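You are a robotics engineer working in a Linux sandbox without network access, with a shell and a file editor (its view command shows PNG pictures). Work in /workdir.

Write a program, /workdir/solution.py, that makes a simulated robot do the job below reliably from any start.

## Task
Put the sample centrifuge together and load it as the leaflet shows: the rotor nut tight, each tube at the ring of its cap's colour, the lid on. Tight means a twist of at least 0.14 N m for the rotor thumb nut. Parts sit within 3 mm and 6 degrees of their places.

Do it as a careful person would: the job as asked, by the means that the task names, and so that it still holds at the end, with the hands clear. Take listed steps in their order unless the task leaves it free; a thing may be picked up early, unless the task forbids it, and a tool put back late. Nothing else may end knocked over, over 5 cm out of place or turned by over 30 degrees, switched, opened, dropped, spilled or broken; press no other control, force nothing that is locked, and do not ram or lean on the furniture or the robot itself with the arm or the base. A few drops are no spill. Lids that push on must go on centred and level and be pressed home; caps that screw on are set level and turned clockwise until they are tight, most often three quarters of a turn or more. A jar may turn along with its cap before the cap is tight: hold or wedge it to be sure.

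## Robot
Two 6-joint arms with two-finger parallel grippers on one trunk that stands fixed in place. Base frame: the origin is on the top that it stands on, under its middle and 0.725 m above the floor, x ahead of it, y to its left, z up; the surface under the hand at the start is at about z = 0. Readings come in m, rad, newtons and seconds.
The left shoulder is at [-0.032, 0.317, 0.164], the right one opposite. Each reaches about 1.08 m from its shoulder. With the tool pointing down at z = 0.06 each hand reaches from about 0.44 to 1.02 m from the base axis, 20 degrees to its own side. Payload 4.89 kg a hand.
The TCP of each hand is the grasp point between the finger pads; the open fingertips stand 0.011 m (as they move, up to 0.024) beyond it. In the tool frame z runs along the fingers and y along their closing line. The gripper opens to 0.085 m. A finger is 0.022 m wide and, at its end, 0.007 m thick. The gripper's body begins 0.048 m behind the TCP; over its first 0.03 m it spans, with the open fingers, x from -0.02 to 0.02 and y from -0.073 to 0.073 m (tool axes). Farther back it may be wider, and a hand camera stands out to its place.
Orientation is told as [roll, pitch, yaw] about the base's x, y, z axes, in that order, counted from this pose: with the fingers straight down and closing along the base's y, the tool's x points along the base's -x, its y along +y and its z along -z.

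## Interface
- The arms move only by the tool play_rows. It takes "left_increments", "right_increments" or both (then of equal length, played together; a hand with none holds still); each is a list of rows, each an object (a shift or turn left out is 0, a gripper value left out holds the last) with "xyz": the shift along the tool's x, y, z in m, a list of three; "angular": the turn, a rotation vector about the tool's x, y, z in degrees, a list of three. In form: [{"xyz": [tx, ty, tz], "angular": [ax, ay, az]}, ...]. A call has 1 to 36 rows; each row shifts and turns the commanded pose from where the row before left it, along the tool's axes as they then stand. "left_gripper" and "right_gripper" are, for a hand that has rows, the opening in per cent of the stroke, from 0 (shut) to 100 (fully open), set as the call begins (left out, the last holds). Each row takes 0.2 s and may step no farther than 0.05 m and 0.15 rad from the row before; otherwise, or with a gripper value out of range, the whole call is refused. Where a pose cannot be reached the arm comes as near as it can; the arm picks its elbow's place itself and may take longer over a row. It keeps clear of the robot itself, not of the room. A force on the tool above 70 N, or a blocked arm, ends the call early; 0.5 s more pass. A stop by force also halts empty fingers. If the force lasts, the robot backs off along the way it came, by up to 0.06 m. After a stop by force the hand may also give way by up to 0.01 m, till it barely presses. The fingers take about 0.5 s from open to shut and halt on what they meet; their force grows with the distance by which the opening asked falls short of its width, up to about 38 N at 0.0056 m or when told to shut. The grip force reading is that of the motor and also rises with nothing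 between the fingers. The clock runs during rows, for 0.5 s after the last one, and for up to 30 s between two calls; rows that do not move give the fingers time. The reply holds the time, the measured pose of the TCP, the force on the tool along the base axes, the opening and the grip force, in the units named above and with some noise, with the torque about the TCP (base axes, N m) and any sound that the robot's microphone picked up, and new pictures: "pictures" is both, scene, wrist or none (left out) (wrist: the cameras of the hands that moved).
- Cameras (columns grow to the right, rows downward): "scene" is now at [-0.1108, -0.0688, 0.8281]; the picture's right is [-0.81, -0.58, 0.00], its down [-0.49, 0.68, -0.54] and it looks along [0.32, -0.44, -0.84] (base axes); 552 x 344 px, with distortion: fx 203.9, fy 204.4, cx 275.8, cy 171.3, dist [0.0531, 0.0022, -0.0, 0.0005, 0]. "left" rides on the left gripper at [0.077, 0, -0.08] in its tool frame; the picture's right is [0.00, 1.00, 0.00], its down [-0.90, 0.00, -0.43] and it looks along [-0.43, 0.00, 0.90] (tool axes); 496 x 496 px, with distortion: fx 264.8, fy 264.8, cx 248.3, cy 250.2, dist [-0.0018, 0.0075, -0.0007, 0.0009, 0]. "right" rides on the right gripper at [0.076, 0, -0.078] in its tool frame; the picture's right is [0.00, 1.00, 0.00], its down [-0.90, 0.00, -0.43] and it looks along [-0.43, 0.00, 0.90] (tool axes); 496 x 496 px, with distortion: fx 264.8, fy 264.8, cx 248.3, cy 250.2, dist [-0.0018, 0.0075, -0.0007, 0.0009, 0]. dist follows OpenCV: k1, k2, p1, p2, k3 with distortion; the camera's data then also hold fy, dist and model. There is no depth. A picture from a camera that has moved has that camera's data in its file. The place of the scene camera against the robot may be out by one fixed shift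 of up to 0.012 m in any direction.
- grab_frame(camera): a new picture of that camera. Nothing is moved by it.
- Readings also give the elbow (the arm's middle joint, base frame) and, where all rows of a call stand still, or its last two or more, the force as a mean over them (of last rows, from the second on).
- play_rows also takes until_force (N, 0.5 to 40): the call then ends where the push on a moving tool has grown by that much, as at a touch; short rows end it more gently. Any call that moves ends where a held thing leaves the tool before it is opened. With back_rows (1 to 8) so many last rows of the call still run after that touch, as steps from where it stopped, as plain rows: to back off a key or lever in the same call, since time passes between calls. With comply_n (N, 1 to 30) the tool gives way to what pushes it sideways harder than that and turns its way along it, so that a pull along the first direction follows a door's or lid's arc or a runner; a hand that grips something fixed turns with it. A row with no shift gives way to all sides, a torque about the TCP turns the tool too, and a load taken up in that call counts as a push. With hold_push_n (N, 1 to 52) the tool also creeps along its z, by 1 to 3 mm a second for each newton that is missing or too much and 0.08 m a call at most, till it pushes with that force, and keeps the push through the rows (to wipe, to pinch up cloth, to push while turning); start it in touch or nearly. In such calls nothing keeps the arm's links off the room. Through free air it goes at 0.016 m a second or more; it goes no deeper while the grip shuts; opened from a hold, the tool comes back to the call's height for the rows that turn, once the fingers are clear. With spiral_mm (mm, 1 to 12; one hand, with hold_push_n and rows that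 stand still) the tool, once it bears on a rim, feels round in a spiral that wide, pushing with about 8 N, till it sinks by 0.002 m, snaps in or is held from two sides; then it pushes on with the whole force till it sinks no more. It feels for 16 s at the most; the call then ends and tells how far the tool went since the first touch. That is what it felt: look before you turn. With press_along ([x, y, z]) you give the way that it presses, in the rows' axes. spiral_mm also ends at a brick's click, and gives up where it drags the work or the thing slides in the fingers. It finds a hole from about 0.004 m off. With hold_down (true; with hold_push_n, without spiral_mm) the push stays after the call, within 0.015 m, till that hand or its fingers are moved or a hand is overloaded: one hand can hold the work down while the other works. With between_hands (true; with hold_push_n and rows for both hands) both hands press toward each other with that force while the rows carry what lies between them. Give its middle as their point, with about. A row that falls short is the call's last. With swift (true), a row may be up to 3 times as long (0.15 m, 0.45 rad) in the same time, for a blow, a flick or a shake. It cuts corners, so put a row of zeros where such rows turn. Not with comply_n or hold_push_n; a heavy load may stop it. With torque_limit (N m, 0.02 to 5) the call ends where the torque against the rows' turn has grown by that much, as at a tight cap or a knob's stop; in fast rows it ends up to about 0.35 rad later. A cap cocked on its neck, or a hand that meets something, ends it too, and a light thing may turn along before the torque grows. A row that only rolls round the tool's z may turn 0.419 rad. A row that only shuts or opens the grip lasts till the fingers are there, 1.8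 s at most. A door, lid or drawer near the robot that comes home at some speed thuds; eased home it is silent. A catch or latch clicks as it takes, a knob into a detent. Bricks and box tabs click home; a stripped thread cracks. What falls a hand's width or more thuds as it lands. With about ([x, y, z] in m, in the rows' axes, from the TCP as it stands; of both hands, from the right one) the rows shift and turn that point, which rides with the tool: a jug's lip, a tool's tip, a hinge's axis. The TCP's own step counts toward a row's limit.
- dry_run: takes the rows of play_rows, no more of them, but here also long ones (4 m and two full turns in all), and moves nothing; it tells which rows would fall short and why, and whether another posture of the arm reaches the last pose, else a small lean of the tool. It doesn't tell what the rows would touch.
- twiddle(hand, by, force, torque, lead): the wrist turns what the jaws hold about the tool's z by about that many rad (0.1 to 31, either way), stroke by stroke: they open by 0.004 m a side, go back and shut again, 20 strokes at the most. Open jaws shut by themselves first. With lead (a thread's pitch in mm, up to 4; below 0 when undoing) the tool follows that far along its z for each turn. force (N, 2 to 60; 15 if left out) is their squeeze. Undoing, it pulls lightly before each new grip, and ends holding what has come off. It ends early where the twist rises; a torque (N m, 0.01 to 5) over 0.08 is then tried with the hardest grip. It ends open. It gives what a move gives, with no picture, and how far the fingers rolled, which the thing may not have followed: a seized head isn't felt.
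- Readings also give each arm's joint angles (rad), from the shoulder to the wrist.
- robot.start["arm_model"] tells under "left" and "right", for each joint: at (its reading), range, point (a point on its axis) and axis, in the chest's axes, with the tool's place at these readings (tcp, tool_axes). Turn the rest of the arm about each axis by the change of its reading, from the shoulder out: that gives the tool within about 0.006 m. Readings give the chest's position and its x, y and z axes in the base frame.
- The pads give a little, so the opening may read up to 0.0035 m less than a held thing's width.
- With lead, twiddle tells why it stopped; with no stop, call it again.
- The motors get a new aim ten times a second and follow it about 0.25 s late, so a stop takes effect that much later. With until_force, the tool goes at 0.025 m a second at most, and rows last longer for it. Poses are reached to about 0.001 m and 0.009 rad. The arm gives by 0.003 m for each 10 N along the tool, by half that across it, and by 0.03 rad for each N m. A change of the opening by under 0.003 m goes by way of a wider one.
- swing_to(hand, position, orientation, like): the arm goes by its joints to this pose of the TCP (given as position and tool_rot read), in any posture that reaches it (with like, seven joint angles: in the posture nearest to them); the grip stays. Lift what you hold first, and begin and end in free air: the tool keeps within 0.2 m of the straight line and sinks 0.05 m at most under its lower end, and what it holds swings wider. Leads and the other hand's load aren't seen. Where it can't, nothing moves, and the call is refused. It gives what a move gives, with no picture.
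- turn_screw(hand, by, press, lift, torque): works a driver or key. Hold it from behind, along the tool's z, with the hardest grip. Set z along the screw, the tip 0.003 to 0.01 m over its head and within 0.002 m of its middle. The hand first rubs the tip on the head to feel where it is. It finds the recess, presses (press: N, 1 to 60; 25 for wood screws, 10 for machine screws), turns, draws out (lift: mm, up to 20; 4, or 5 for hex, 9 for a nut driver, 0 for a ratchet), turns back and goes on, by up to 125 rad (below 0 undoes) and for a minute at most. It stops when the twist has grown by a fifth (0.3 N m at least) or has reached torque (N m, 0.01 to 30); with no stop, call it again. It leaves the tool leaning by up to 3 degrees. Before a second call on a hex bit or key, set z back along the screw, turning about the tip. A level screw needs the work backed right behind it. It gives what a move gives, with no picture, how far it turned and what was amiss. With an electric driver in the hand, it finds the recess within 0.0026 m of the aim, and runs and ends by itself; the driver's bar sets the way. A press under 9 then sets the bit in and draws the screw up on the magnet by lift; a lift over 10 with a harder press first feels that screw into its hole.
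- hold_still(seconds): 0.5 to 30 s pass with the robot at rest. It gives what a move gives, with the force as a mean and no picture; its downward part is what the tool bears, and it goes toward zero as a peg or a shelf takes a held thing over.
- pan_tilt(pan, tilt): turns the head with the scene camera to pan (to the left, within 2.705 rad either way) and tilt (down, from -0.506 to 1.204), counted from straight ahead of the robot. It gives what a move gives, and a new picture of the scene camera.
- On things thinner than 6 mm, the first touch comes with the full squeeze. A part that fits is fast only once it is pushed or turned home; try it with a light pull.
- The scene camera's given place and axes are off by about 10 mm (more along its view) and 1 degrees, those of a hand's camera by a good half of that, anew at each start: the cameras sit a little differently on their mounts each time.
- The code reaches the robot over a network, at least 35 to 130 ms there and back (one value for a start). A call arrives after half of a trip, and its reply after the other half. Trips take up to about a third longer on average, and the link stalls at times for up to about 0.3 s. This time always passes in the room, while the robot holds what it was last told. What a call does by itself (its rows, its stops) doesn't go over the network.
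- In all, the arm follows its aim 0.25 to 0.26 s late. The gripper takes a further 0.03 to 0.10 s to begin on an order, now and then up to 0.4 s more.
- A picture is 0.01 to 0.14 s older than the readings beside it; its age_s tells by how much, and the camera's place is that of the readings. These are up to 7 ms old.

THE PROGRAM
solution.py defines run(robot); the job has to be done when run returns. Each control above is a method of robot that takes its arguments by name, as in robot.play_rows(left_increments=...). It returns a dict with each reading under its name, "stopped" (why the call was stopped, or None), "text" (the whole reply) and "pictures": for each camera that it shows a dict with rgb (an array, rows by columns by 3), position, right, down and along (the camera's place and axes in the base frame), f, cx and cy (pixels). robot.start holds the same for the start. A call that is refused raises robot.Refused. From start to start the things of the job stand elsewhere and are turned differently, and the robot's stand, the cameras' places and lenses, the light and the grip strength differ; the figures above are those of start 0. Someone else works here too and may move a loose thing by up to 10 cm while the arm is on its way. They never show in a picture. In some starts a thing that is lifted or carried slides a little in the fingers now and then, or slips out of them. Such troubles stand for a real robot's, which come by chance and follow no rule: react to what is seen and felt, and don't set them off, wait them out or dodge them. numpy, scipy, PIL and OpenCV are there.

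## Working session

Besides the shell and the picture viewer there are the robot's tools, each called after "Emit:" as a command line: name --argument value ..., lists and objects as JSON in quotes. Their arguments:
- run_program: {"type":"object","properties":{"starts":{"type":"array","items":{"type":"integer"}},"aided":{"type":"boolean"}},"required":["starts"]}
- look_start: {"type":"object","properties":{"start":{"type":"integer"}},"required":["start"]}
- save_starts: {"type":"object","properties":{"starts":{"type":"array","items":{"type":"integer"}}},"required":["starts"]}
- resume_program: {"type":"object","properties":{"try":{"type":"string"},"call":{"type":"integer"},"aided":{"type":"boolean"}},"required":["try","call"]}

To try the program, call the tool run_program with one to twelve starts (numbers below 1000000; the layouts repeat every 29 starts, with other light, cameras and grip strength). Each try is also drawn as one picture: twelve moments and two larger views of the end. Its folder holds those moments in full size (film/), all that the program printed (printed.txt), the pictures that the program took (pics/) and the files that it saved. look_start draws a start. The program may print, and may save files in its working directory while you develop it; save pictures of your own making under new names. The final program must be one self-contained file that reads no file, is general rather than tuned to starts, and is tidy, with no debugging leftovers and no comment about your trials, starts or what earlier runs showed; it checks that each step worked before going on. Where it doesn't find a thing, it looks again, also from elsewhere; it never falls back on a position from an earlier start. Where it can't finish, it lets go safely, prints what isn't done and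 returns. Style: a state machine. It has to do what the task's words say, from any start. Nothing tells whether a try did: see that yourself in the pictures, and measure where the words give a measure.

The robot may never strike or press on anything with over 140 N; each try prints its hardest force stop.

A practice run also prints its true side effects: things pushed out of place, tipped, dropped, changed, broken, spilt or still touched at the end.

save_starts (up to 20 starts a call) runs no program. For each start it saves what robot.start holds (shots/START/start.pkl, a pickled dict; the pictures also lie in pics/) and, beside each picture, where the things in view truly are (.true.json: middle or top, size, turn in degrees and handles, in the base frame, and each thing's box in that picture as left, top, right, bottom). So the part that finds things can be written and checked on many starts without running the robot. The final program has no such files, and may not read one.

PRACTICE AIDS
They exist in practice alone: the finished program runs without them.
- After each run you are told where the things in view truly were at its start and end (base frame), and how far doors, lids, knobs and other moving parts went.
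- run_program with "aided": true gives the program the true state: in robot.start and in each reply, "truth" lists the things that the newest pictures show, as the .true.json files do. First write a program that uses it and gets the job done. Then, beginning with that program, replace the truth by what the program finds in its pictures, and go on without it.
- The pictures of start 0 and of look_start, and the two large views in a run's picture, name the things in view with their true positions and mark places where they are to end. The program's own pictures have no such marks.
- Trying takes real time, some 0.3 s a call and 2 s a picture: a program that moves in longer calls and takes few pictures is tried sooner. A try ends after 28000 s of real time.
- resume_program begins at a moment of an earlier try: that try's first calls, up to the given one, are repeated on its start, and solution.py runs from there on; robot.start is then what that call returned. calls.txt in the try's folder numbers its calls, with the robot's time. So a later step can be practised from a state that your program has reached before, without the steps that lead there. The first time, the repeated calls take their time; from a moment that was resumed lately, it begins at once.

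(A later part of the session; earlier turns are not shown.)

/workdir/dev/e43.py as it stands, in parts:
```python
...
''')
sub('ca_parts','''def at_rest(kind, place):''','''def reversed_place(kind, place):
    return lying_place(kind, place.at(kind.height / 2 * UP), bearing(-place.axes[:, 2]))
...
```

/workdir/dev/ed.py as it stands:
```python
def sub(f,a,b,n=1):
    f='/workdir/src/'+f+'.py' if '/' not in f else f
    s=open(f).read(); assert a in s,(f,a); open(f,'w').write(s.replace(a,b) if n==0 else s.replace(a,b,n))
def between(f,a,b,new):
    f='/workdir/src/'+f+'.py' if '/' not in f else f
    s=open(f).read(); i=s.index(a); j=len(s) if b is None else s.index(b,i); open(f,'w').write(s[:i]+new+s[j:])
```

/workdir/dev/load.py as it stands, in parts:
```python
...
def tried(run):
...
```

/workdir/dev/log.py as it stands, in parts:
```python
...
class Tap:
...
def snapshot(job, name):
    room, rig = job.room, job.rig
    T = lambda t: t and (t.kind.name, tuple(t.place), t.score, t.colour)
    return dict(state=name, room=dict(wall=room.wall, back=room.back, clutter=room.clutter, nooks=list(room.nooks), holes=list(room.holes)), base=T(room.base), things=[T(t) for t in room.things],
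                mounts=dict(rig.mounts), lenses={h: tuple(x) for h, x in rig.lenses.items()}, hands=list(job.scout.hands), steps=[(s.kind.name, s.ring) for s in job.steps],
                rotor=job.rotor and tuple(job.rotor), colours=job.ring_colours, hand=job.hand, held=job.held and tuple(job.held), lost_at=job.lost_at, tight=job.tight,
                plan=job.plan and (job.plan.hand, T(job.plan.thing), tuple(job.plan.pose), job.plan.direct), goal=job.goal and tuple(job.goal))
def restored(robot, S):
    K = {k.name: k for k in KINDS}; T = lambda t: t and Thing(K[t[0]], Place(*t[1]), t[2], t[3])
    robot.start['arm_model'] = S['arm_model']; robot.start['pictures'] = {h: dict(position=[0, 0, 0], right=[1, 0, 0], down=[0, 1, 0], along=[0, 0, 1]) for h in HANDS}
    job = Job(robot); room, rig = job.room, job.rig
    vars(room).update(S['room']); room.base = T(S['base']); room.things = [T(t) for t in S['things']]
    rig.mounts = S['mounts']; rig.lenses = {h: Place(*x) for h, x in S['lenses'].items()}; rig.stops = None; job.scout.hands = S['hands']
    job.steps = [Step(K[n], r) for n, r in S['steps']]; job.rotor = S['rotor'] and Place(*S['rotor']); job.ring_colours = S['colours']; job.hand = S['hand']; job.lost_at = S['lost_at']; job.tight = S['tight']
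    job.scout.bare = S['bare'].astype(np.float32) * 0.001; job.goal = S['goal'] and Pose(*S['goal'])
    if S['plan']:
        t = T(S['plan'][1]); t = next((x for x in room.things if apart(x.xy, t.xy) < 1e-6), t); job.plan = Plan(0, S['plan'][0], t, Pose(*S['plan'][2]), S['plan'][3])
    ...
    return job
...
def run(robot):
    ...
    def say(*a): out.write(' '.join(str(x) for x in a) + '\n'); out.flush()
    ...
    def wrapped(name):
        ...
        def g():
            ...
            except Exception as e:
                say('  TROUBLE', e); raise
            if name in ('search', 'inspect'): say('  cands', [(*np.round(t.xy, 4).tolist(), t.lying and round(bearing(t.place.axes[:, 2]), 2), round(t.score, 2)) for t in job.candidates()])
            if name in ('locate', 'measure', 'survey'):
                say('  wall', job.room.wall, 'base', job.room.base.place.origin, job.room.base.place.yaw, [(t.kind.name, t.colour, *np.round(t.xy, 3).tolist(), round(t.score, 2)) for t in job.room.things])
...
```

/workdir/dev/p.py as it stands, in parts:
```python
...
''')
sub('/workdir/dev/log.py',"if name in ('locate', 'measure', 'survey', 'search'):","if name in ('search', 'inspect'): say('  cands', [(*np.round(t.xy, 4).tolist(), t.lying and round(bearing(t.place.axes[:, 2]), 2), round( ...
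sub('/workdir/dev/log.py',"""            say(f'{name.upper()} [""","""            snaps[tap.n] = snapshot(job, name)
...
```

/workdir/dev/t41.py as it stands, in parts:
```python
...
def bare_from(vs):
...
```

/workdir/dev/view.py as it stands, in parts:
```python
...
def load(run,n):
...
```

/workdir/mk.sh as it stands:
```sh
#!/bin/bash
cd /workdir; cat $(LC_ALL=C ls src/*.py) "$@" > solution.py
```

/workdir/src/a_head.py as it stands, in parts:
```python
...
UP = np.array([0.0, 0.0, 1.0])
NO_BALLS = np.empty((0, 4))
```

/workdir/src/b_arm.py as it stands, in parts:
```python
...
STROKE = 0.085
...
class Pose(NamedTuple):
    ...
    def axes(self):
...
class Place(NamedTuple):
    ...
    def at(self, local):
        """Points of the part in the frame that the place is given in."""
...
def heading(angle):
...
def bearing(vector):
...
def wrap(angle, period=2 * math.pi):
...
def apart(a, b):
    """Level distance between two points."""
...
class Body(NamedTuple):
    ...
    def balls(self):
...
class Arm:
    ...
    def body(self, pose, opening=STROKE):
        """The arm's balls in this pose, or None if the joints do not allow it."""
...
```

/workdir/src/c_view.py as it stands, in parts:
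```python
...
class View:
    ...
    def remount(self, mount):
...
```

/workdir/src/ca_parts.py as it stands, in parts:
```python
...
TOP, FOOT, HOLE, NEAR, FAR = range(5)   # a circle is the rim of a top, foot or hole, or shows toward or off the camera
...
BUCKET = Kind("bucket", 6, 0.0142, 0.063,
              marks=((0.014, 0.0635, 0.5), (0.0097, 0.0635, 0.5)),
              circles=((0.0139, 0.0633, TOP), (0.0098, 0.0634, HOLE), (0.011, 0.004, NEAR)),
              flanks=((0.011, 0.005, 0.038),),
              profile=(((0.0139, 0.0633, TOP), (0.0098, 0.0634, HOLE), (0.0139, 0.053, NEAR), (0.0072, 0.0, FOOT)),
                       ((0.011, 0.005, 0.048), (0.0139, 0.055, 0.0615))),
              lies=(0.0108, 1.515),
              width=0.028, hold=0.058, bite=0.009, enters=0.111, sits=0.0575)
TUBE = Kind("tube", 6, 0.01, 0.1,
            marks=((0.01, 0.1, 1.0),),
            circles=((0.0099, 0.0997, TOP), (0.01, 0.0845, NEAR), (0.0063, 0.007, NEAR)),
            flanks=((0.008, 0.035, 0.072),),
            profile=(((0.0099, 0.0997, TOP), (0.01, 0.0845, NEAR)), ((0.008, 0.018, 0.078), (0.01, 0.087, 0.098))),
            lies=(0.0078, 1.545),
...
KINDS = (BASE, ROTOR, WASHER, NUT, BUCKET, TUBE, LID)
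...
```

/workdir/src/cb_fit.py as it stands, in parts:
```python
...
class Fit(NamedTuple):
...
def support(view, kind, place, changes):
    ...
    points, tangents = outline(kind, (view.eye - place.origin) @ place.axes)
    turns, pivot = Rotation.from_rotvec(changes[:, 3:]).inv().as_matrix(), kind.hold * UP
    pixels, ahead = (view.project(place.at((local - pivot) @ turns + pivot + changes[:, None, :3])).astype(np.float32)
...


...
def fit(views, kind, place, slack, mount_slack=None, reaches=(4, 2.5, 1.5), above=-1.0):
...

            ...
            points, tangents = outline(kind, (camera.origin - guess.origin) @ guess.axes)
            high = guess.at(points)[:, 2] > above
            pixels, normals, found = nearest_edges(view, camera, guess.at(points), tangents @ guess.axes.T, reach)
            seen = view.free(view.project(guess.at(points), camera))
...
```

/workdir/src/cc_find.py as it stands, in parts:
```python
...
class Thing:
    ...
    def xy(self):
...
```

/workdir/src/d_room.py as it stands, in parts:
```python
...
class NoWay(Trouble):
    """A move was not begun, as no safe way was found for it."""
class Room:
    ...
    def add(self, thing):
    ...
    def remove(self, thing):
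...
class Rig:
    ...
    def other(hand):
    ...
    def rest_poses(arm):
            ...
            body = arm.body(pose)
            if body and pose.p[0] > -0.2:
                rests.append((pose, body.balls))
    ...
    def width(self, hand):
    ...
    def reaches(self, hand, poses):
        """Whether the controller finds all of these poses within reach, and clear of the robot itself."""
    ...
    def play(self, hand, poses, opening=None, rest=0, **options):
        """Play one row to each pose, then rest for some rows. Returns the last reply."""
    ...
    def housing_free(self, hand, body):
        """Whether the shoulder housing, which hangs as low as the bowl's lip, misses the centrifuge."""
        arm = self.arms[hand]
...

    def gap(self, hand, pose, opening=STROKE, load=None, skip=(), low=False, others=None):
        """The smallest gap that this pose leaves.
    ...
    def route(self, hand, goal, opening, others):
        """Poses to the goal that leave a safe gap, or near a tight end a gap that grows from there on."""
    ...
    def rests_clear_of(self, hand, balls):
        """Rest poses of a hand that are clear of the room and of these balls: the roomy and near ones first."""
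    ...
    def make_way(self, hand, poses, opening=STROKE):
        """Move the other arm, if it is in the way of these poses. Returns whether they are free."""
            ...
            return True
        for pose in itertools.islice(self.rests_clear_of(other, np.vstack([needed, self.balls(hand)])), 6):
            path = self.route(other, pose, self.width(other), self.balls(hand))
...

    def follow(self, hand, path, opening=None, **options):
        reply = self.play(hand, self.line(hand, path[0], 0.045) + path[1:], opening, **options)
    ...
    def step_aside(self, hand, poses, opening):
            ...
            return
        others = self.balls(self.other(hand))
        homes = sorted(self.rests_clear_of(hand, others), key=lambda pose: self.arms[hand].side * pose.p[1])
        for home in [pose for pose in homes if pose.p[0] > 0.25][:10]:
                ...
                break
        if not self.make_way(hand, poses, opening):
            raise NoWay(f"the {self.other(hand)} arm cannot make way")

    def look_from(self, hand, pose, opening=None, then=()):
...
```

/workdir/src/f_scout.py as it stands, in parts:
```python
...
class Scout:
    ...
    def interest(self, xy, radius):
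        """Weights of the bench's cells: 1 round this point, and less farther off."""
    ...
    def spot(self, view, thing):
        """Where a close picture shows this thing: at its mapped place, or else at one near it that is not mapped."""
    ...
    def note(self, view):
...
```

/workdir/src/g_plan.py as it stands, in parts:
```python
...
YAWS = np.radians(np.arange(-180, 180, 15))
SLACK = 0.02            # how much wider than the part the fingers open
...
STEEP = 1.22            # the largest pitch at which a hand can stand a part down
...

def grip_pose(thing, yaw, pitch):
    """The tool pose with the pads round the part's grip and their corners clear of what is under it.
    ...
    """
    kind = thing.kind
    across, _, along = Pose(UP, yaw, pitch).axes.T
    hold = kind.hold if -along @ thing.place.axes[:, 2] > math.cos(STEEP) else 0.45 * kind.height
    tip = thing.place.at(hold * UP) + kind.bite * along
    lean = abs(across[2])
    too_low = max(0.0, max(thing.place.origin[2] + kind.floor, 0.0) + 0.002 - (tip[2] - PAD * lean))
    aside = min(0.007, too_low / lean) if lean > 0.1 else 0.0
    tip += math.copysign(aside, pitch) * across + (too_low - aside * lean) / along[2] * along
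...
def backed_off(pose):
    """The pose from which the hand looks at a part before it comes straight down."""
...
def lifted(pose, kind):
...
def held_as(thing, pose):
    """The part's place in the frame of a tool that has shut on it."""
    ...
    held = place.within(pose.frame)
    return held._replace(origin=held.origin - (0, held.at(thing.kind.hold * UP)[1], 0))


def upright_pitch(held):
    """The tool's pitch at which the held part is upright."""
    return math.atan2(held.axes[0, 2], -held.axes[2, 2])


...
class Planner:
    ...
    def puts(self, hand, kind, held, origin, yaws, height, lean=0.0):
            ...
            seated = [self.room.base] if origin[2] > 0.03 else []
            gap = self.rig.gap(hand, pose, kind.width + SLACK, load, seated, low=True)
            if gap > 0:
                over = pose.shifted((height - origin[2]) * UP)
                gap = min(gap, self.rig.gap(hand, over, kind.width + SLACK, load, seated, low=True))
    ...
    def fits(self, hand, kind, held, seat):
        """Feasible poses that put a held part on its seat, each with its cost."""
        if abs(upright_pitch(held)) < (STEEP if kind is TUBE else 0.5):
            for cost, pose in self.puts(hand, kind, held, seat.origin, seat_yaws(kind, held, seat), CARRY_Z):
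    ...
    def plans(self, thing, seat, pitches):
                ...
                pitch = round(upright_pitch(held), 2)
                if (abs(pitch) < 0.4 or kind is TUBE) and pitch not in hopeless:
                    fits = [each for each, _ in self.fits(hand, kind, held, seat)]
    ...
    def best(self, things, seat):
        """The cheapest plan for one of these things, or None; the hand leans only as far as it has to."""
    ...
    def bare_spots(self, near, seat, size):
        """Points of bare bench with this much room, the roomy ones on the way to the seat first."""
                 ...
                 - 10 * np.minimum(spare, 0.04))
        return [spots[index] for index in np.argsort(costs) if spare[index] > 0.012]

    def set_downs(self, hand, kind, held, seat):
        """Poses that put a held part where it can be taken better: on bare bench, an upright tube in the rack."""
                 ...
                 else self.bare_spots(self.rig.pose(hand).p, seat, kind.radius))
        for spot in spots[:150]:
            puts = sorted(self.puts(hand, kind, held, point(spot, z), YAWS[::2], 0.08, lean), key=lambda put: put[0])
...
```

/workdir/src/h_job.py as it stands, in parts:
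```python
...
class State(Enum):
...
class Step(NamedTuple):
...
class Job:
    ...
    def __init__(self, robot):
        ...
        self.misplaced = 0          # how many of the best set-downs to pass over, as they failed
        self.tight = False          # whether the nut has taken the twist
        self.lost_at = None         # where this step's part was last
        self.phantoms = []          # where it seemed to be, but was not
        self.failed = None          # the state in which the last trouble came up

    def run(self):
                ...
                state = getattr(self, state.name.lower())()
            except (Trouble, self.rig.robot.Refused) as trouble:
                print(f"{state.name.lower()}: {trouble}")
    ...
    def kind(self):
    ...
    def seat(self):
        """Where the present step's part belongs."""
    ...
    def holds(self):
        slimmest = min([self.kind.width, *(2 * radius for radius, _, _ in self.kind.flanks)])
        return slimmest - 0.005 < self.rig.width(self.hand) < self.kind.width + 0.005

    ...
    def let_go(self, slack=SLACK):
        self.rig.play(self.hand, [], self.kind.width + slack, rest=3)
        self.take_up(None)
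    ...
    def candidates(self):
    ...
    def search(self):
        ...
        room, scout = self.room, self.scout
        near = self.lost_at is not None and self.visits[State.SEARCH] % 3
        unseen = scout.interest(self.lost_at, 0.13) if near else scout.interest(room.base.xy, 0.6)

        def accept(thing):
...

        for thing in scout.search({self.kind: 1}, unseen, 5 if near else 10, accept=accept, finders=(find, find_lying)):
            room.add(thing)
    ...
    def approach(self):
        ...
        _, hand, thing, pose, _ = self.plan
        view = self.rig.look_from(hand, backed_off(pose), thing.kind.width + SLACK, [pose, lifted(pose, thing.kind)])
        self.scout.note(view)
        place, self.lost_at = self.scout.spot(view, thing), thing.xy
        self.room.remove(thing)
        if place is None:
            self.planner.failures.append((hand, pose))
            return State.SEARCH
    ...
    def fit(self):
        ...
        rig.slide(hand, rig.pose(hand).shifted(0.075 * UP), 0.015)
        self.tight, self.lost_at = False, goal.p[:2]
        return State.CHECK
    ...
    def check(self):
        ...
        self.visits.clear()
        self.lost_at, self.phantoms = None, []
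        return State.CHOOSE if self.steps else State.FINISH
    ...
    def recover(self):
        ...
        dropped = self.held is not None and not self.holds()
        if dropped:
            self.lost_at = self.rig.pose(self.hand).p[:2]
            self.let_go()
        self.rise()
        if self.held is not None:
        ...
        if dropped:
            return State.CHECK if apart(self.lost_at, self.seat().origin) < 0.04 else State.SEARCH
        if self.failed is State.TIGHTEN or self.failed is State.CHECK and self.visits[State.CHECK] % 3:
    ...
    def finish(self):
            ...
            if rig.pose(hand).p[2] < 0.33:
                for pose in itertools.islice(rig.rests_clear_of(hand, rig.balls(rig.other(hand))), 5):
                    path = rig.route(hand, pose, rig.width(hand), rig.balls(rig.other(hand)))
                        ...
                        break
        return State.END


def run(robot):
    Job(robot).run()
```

View /workdir/m.png

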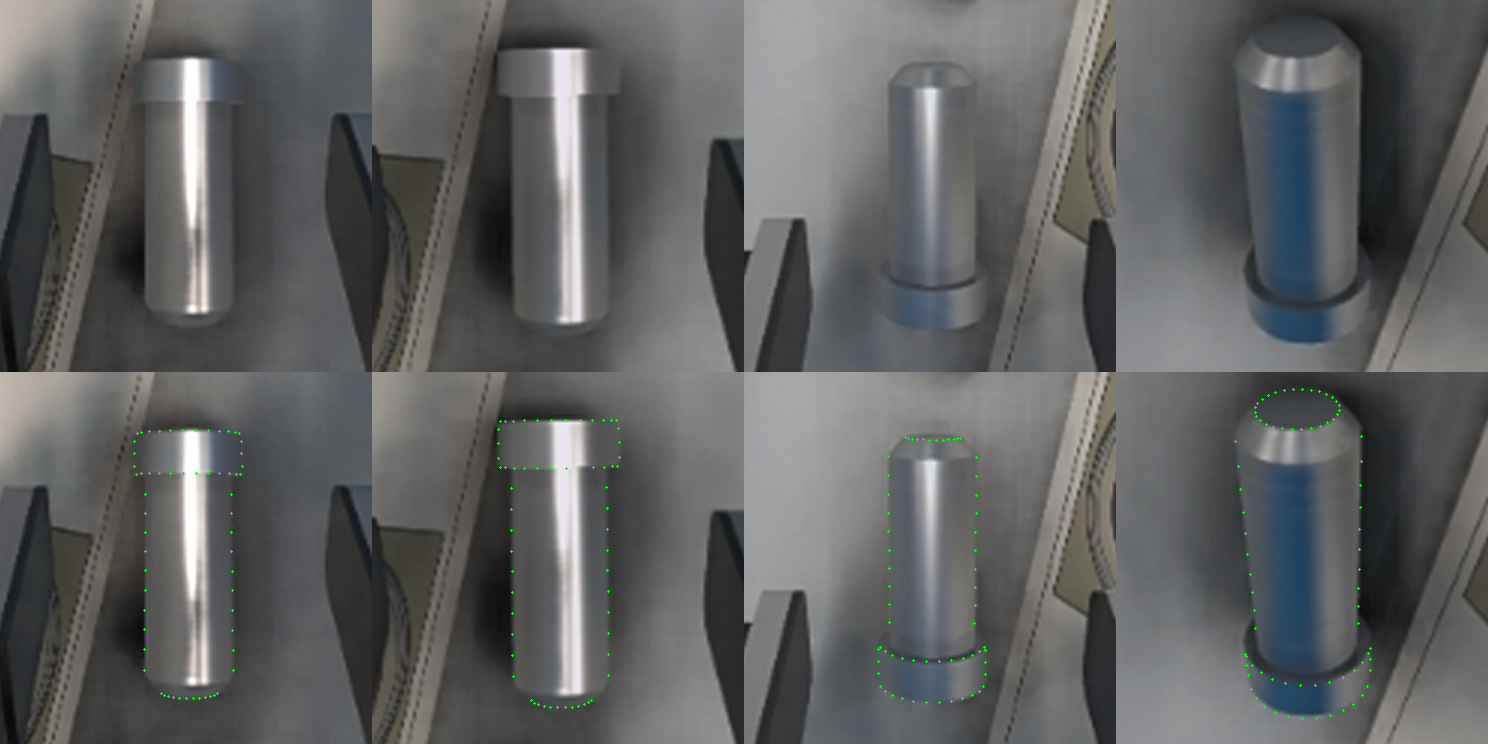

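```bash
cd /workdir/dev; cat > e44.py <<'EOF'
from ed import *
sub('ca_parts','''(0.0139, 0.053, NEAR), (0.0072, 0.0, FOOT)),
''','''(0.0139, 0.053, NEAR),
                      (0.011, 0.0042, NEAR), (0.0072, 0.0, FOOT)),
''')
# empty outlines
sub('cb_fit','''            high = guess.at(points)[:, 2] > above
''','''            if not len(points):
                return Fit(guess, mounts[0], 0.0, 0.0)
            high = guess.at(points)[:, 2] > above
''')
sub('cb_fit','''    turns, pivot = Rotation''','''    if not len(points):
        return np.zeros(len(changes))
    turns, pivot = Rotation''')
# housing
between('d_room','''        """Whether the shoulder housing, which hangs''','    def gap(self','''        """Whether the shoulder housing, which hangs as low as the bowl's lip, stays short of the centrifuge."""
        arm = self.arms[hand]
        if self.stops:
            return wrap(arm.side * bearing(body.aside) - math.pi / 2) + math.pi / 2 > self.stops[hand]
        offset = self.room.base.place.origin - arm.foot
        along, across = offset @ body.aside, arm.side * np.cross(offset, body.aside)[2]
        return (along < 0 or np.linalg.norm(offset) > 0.279
                or math.hypot(max(along - 0.194, 0), max(across - 0.018, 0)) > 0.0838 and across > 0)

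''')
sub('d_room','if body and pose.p[0] > -0.2:','if body and pose.p[0] > (-0.2 if abs(pose.p[1]) > 0.25 else 0.0):')
between('d_room','''        for pose in itertools.islice(self.rests_clear_of(other, np.vstack''','    def follow(','''        return self.retire(other, self.rests_clear_of(other, np.vstack([needed, self.balls(hand)])))

    def retire(self, hand, rests):
        """Go to the first of these poses that can be reached as the other arm stands. Returns whether one could."""
        for pose in itertools.islice(rests, 8):
            path = self.route(hand, pose, self.width(hand), self.balls(self.other(hand)))
            if path and self.reaches(hand, path):
                self.follow(hand, path)
                return True
        return False

''')
between('d_room','''        others = self.balls(self.other(hand))
        homes =''','''        if not self.make_way(hand, poses, opening):
            raise NoWay(f"the {self''','''        homes = [pose for pose in self.rests_clear_of(hand, self.balls(self.other(hand))) if pose.p[0] > 0.25]
        self.retire(hand, sorted(homes, key=lambda pose: self.arms[hand].side * pose.p[1]))
''')
between('h_job','''                for pose in itertools.islice(rig.rests_clear_of(hand, rig.balls(rig.other(hand))), 5):''','        return State.END\n\n\ndef run','''                rig.retire(hand, rig.rests_clear_of(hand, rig.balls(rig.other(hand))))
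''')
# lying grips
sub('g_plan','''def grip_pose(thing, yaw, pitch):''','''def girth(thing, yaw):
    """A part's width between the fingers; a lying one can also be taken by its two ends."""
    endwise = thing.lying and abs(heading(yaw) @ thing.place.axes[:, 2]) < 0.5
    return thing.kind.height if endwise else thing.kind.width


def opening_for(thing, yaw):
    return girth(thing, yaw) + (SLACK / 2 if thing.lying else SLACK)


def grip_pose(thing, yaw, pitch):''')
sub('g_plan','else 0.45 * kind.height','else kind.height / 2')
sub('g_plan','''    return held._replace(origin=held.origin - (0, held.at(thing.kind.hold * UP)[1], 0))
''','''    return held._replace(origin=held.origin - (0, held.at(thing.kind.height / 2 * UP)[1], 0))
''')
sub('g_plan','''    return math.atan2(held.axes[0, 2], -held.axes[2, 2])
''','''    x, y, z = held.axes[:, 2]
    return math.atan2(x, -z) if abs(y) < 0.5 else math.pi / 2


def steepest(kind):
    """The largest pitch at which a hand can fit a part."""
    return STEEP if kind.lies else 0.5
''')
sub('g_plan','''        kind = thing.kind
        opening = kind.width + SLACK
        yaws = wrap(bearing(thing.place.axes[:, 2]) + np.array([0, math.pi])) if thing.lying else YAWS
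        for pitch, yaw in itertools.product(pitches, yaws):
            pose = grip_pose(thing, yaw, pitch)
            gap = self.rig.gap(hand, pose, opening, NO_BALLS, [thing], low=True)
''','''        kind = thing.kind
        yaws = wrap(bearing(thing.place.axes[:, 2]) + YAWS[::6]) if thing.lying else YAWS
        for pitch, yaw in itertools.product(pitches, yaws):
            pose, opening = grip_pose(thing, yaw, pitch), opening_for(thing, yaw)
            gap = self.rig.gap(hand, pose, opening, NO_BALLS, [thing], low=True) if opening < STROKE else -1.0
''')
sub('g_plan','''            gap = self.rig.gap(hand, pose, kind.width + SLACK, load, seated, low=True)
            if gap > 0:
                over''','''            gap = self.rig.gap(hand, pose, kind.width + SLACK, load, seated, low=True)
            if gap > 0:
                over''')
sub('g_plan','if abs(upright_pitch(held)) < (STEEP if kind is TUBE else 0.5):','if abs(upright_pitch(held)) < steepest(kind):')
sub('g_plan','if (abs(pitch) < 0.4 or kind is TUBE) and pitch not in hopeless:','if abs(pitch) < steepest(kind) - 0.1 and pitch not in hopeless:')
# job
sub('h_job','''        self.lost_at = None         # where this step's part was last
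        self.phantoms = []          # where it seemed to be, but was not
''','''        self.losses = {kind: [] for kind in KINDS}      # where parts went missing
        self.phantoms = []          # where this step's part seemed to be, but was not
''')
sub('h_job','''        return slimmest - 0.005 < self.rig.width(self.hand) < self.kind.width + 0.005''','''        return slimmest - 0.005 < self.rig.width(self.hand) < girth(self.plan.thing, self.plan.pose.yaw) + 0.005''')
sub('h_job','''        self.rig.play(self.hand, [], self.kind.width + slack, rest=3)''','''        self.rig.play(self.hand, [], girth(self.plan.thing, self.plan.pose.yaw) + slack, rest=3)''')
sub('h_job','''        near = self.lost_at is not None and self.visits[State.SEARCH] % 3
        unseen = scout.interest(self.lost_at, 0.13) if near else scout.interest(room.base.xy, 0.6)
''','''        near = self.losses[self.kind][-3:] if self.visits[State.SEARCH] % 3 else []
        unseen = np.max([scout.interest(xy, 0.13) for xy in near] or [scout.interest(room.base.xy, 0.6)], axis=0)
        finders = find, functools.partial(find_lying, clearance=scout.clearance)
''')
sub('h_job','accept=accept, finders=(find, find_lying)):','accept=accept, finders=finders):')
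sub('h_job','''        view = self.rig.look_from(hand, backed_off(pose), thing.kind.width + SLACK, [pose, lifted(pose, thing.kind)])
        self.scout.note(view)
        place, self.lost_at = self.scout.spot(view, thing), thing.xy
        self.room.remove(thing)
        if place is None:
''','''        view = self.rig.look_from(hand, backed_off(pose), opening_for(thing, pose.yaw), [pose, lifted(pose, thing.kind)])
        place = self.scout.spot(self.scout.note(view), thing)
        self.room.remove(thing)
        if place is None:
            self.losses[thing.kind].append(thing.xy)
''')
sub('h_job','self.tight, self.lost_at = False, goal.p[:2]','self.tight = False')
sub('h_job','self.lost_at, self.phantoms = None, []','self.phantoms = []')
sub('h_job','''        if dropped:
            self.lost_at = self.rig.pose(self.hand).p[:2]
            self.let_go()
''','''        here = self.rig.pose(self.hand).p[:2]
        if dropped or self.failed is State.CHECK:
            self.losses[self.kind].append(here)
        if dropped:
            self.let_go()
''')
sub('h_job','apart(self.lost_at, self.seat().origin) < 0.04','apart(here, self.seat().origin) < 0.04')
sub('h_job','except (Trouble, self.rig.robot.Refused) as trouble:','except Exception as trouble:')
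sub('/workdir/dev/log.py','lost_at=job.lost_at','losses={k.name: list(x) for k, x in job.losses.items()}')
sub('/workdir/dev/log.py',"job.lost_at = S['lost_at'];","job.losses.update({K[n]: x for n, x in S.get('losses', {}).items()});")
sub('/workdir/dev/log.py',"say('  TROUBLE', e); raise","say('  TROUBLE', e)\n                if not isinstance(e, Trouble): print('CRASH', traceback.format_exc()[-700:])\n                raise")
EOF
python3 e44.py; cat > off.py <<'EOF'
# offline job from a snapshot
from load import *
import time
exec(open('/workdir/dev/log.py').read())
from t41 import bare_from
class Fake:
    Refused=KeyError
def offline(run,call,rebare=True):
    snaps,bare,am=pickle.load(open(f'/workdir/runs/{run}/snaps.pkl','rb'))
    S=dict(snaps[call],bare=bare,arm_model=am); r=Fake()
    r.start={'left_position':[0.3,0.6,0.5],'left_tool_rot':[0,0,0.6],'right_position':[0.35,-0.6,0.36],'right_tool_rot':[0,0,-0.6],'left_width':.085,'right_width':.085,'left_joint angles':[0]*7,'right_joint angles':[0]*7}
    job=restored(r,S)
    if rebare:
        vs=tried(run)
        for v in vs: v.remount(S['mounts'][v.hand])
        job.scout.bare=bare_from([v for v in vs if v.m['n']<=call and v.m['state'] in('locate','calibrate','measure','survey','search','approach')]).bare
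    return job
def show(p): return p and (round(p.cost,1),p.hand,p.thing.xy.round(3).tolist(),round(float(p.pose.yaw),2),p.pose.pitch,p.direct)
EOF
cat > t45.py <<'EOF'
from off import *
for run,call in (('025_start59',164),('025_start62',None)):
    if call is None:
        snaps=pickle.load(open(f'/workdir/runs/{run}/snaps.pkl','rb'))[0]; call=min(n for n,s in snaps.items() if s['steps'][0]==('bucket',5))
    job=offline(run,call); print(run,call,job.steps[0],job.rotor.yaw)
    for t in job.candidates():
        for ring in range(6):
            job.steps[0]=Step(BUCKET,ring); t0=time.time(); p=job.planner.best([t],job.seat()); print(ring,round(math.degrees(job.seat().yaw)),show(p),'%.0fs'%(time.time()-t0))
        if p:
            held=held_as(t,p.pose); job.room.remove(t); t0=time.time()
            print('set',[(q.p.round(2).tolist(),round(q.yaw,2)) for q in itertools.islice(job.planner.set_downs(p.hand,BUCKET,held,job.seat()),2)],'%.0fs'%(time.time()-t0)); job.room.add(t)
EOF
timeout 580 python3 t45.py
```

```text
025_start59 164 bucket 5 1.5861095152948317
0 -179 (np.float64(9.7), 'right', [0.143, -0.533], -0.26, 0.52, False) 0s
1 1 (np.float64(6.3), 'right', [0.143, -0.533], -0.26, 0.52, True) 0s
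2 121 (np.float64(6.5), 'right', [0.143, -0.533], -0.26, 0.52, True) 0s
3 -59 (np.float64(6.3), 'right', [0.143, -0.533], -0.26, 0.52, True) 0s
4 -119 (np.float64(6.4), 'right', [0.143, -0.533], -0.26, 0.52, True) 0s
5 61 (np.float64(6.4), 'right', [0.143, -0.533], -0.26, 0.52, True) 0s
set [([0.31, -0.28, 0.07], np.float64(0.52)), ([0.49, -0.44, 0.07], np.float64(-0.52))] 3s
0 -179 (np.float64(9.3), 'right', [0.165, -0.851], 0.0, 0.44, False) 0s
1 1 (np.float64(5.7), 'right', [0.165, -0.851], 0.0, 0.44, True) 0s
2 121 (np.float64(5.9), 'right', [0.165, -0.851], 0.0, 0.44, True) 0s
3 -59 (np.float64(5.7), 'right', [0.165, -0.851], 0.0, 0.44, True) 0s
4 -119 (np.float64(5.8), 'right', [0.165, -0.851], 0.0, 0.44, True) 0s
5 61 (np.float64(5.8), 'right', [0.165, -0.851], 0.0, 0.44, True) 1s
set [([0.31, -0.28, 0.07], np.float64(0.52)), ([0.49, -0.44, 0.07], np.float64(-0.52))] 3s
025_start62 182 bucket 6 1.553534065331174
0 179 (np.float64(10.9), 'right', [0.089, -0.763], 0.0, 0.76, False) 0s
1 -1 (np.float64(8.2), 'right', [0.089, -0.763], 0.0, 0.76, True) 0s
2 119 (np.float64(8.6), 'right', [0.089, -0.763], 0.0, 0.76, True) 0s
3 -61 (np.float64(8.2), 'right', [0.089, -0.763], 0.0, 0.76, True) 0s
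4 -121 (np.float64(8.5), 'right', [0.089, -0.763], 0.0, 0.76, True) 0s
5 59 (np.float64(8.3), 'right', [0.089, -0.763], 0.0, 0.76, True) 0s
set [([0.36, -0.27, 0.07], np.float64(2.09)), ([0.34, -0.27, 0.07], np.float64(2.09))] 4s
```

```bash
cd /workdir/dev; cat > e45.py <<'EOF'
from ed import *
sub('g_plan','''        return [spots[index] for index in np.argsort(costs) if spare[index] > 0.012]
''','''        chosen = []
        for index in np.argsort(costs):
            if spare[index] > 0.012 and all(apart(spots[index], other) > 0.03 for other in chosen):
                chosen.append(spots[index])
        return chosen
''')
sub('g_plan','for spot in spots[:150]:','for spot in spots:')
EOF
python3 e45.py; cat > t46.py <<'EOF'
from off import *
job=offline('025_start59',170); job.rig.readings['right_position']=[0.16,-0.54,0.14]; t0=time.time()
print(len(job.planner.bare_spots(job.rig.pose('right').p,job.seat(),0.014)))
print('set',[(q.p.round(2).tolist(),round(q.yaw,2)) for q in itertools.islice(job.planner.set_downs('right',BUCKET,job.held,job.seat()),2)],'%.0fs'%(time.time()-t0))
EOF
timeout 500 python3 t46.py; cd ..; ./mk.sh dev/log.py; python3 -c "import solution"
```

```text
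223
set [([0.26, -0.27, 0.07], np.float64(1.05)), ([0.31, -0.28, 0.07], np.float64(0.52))] 6s
```

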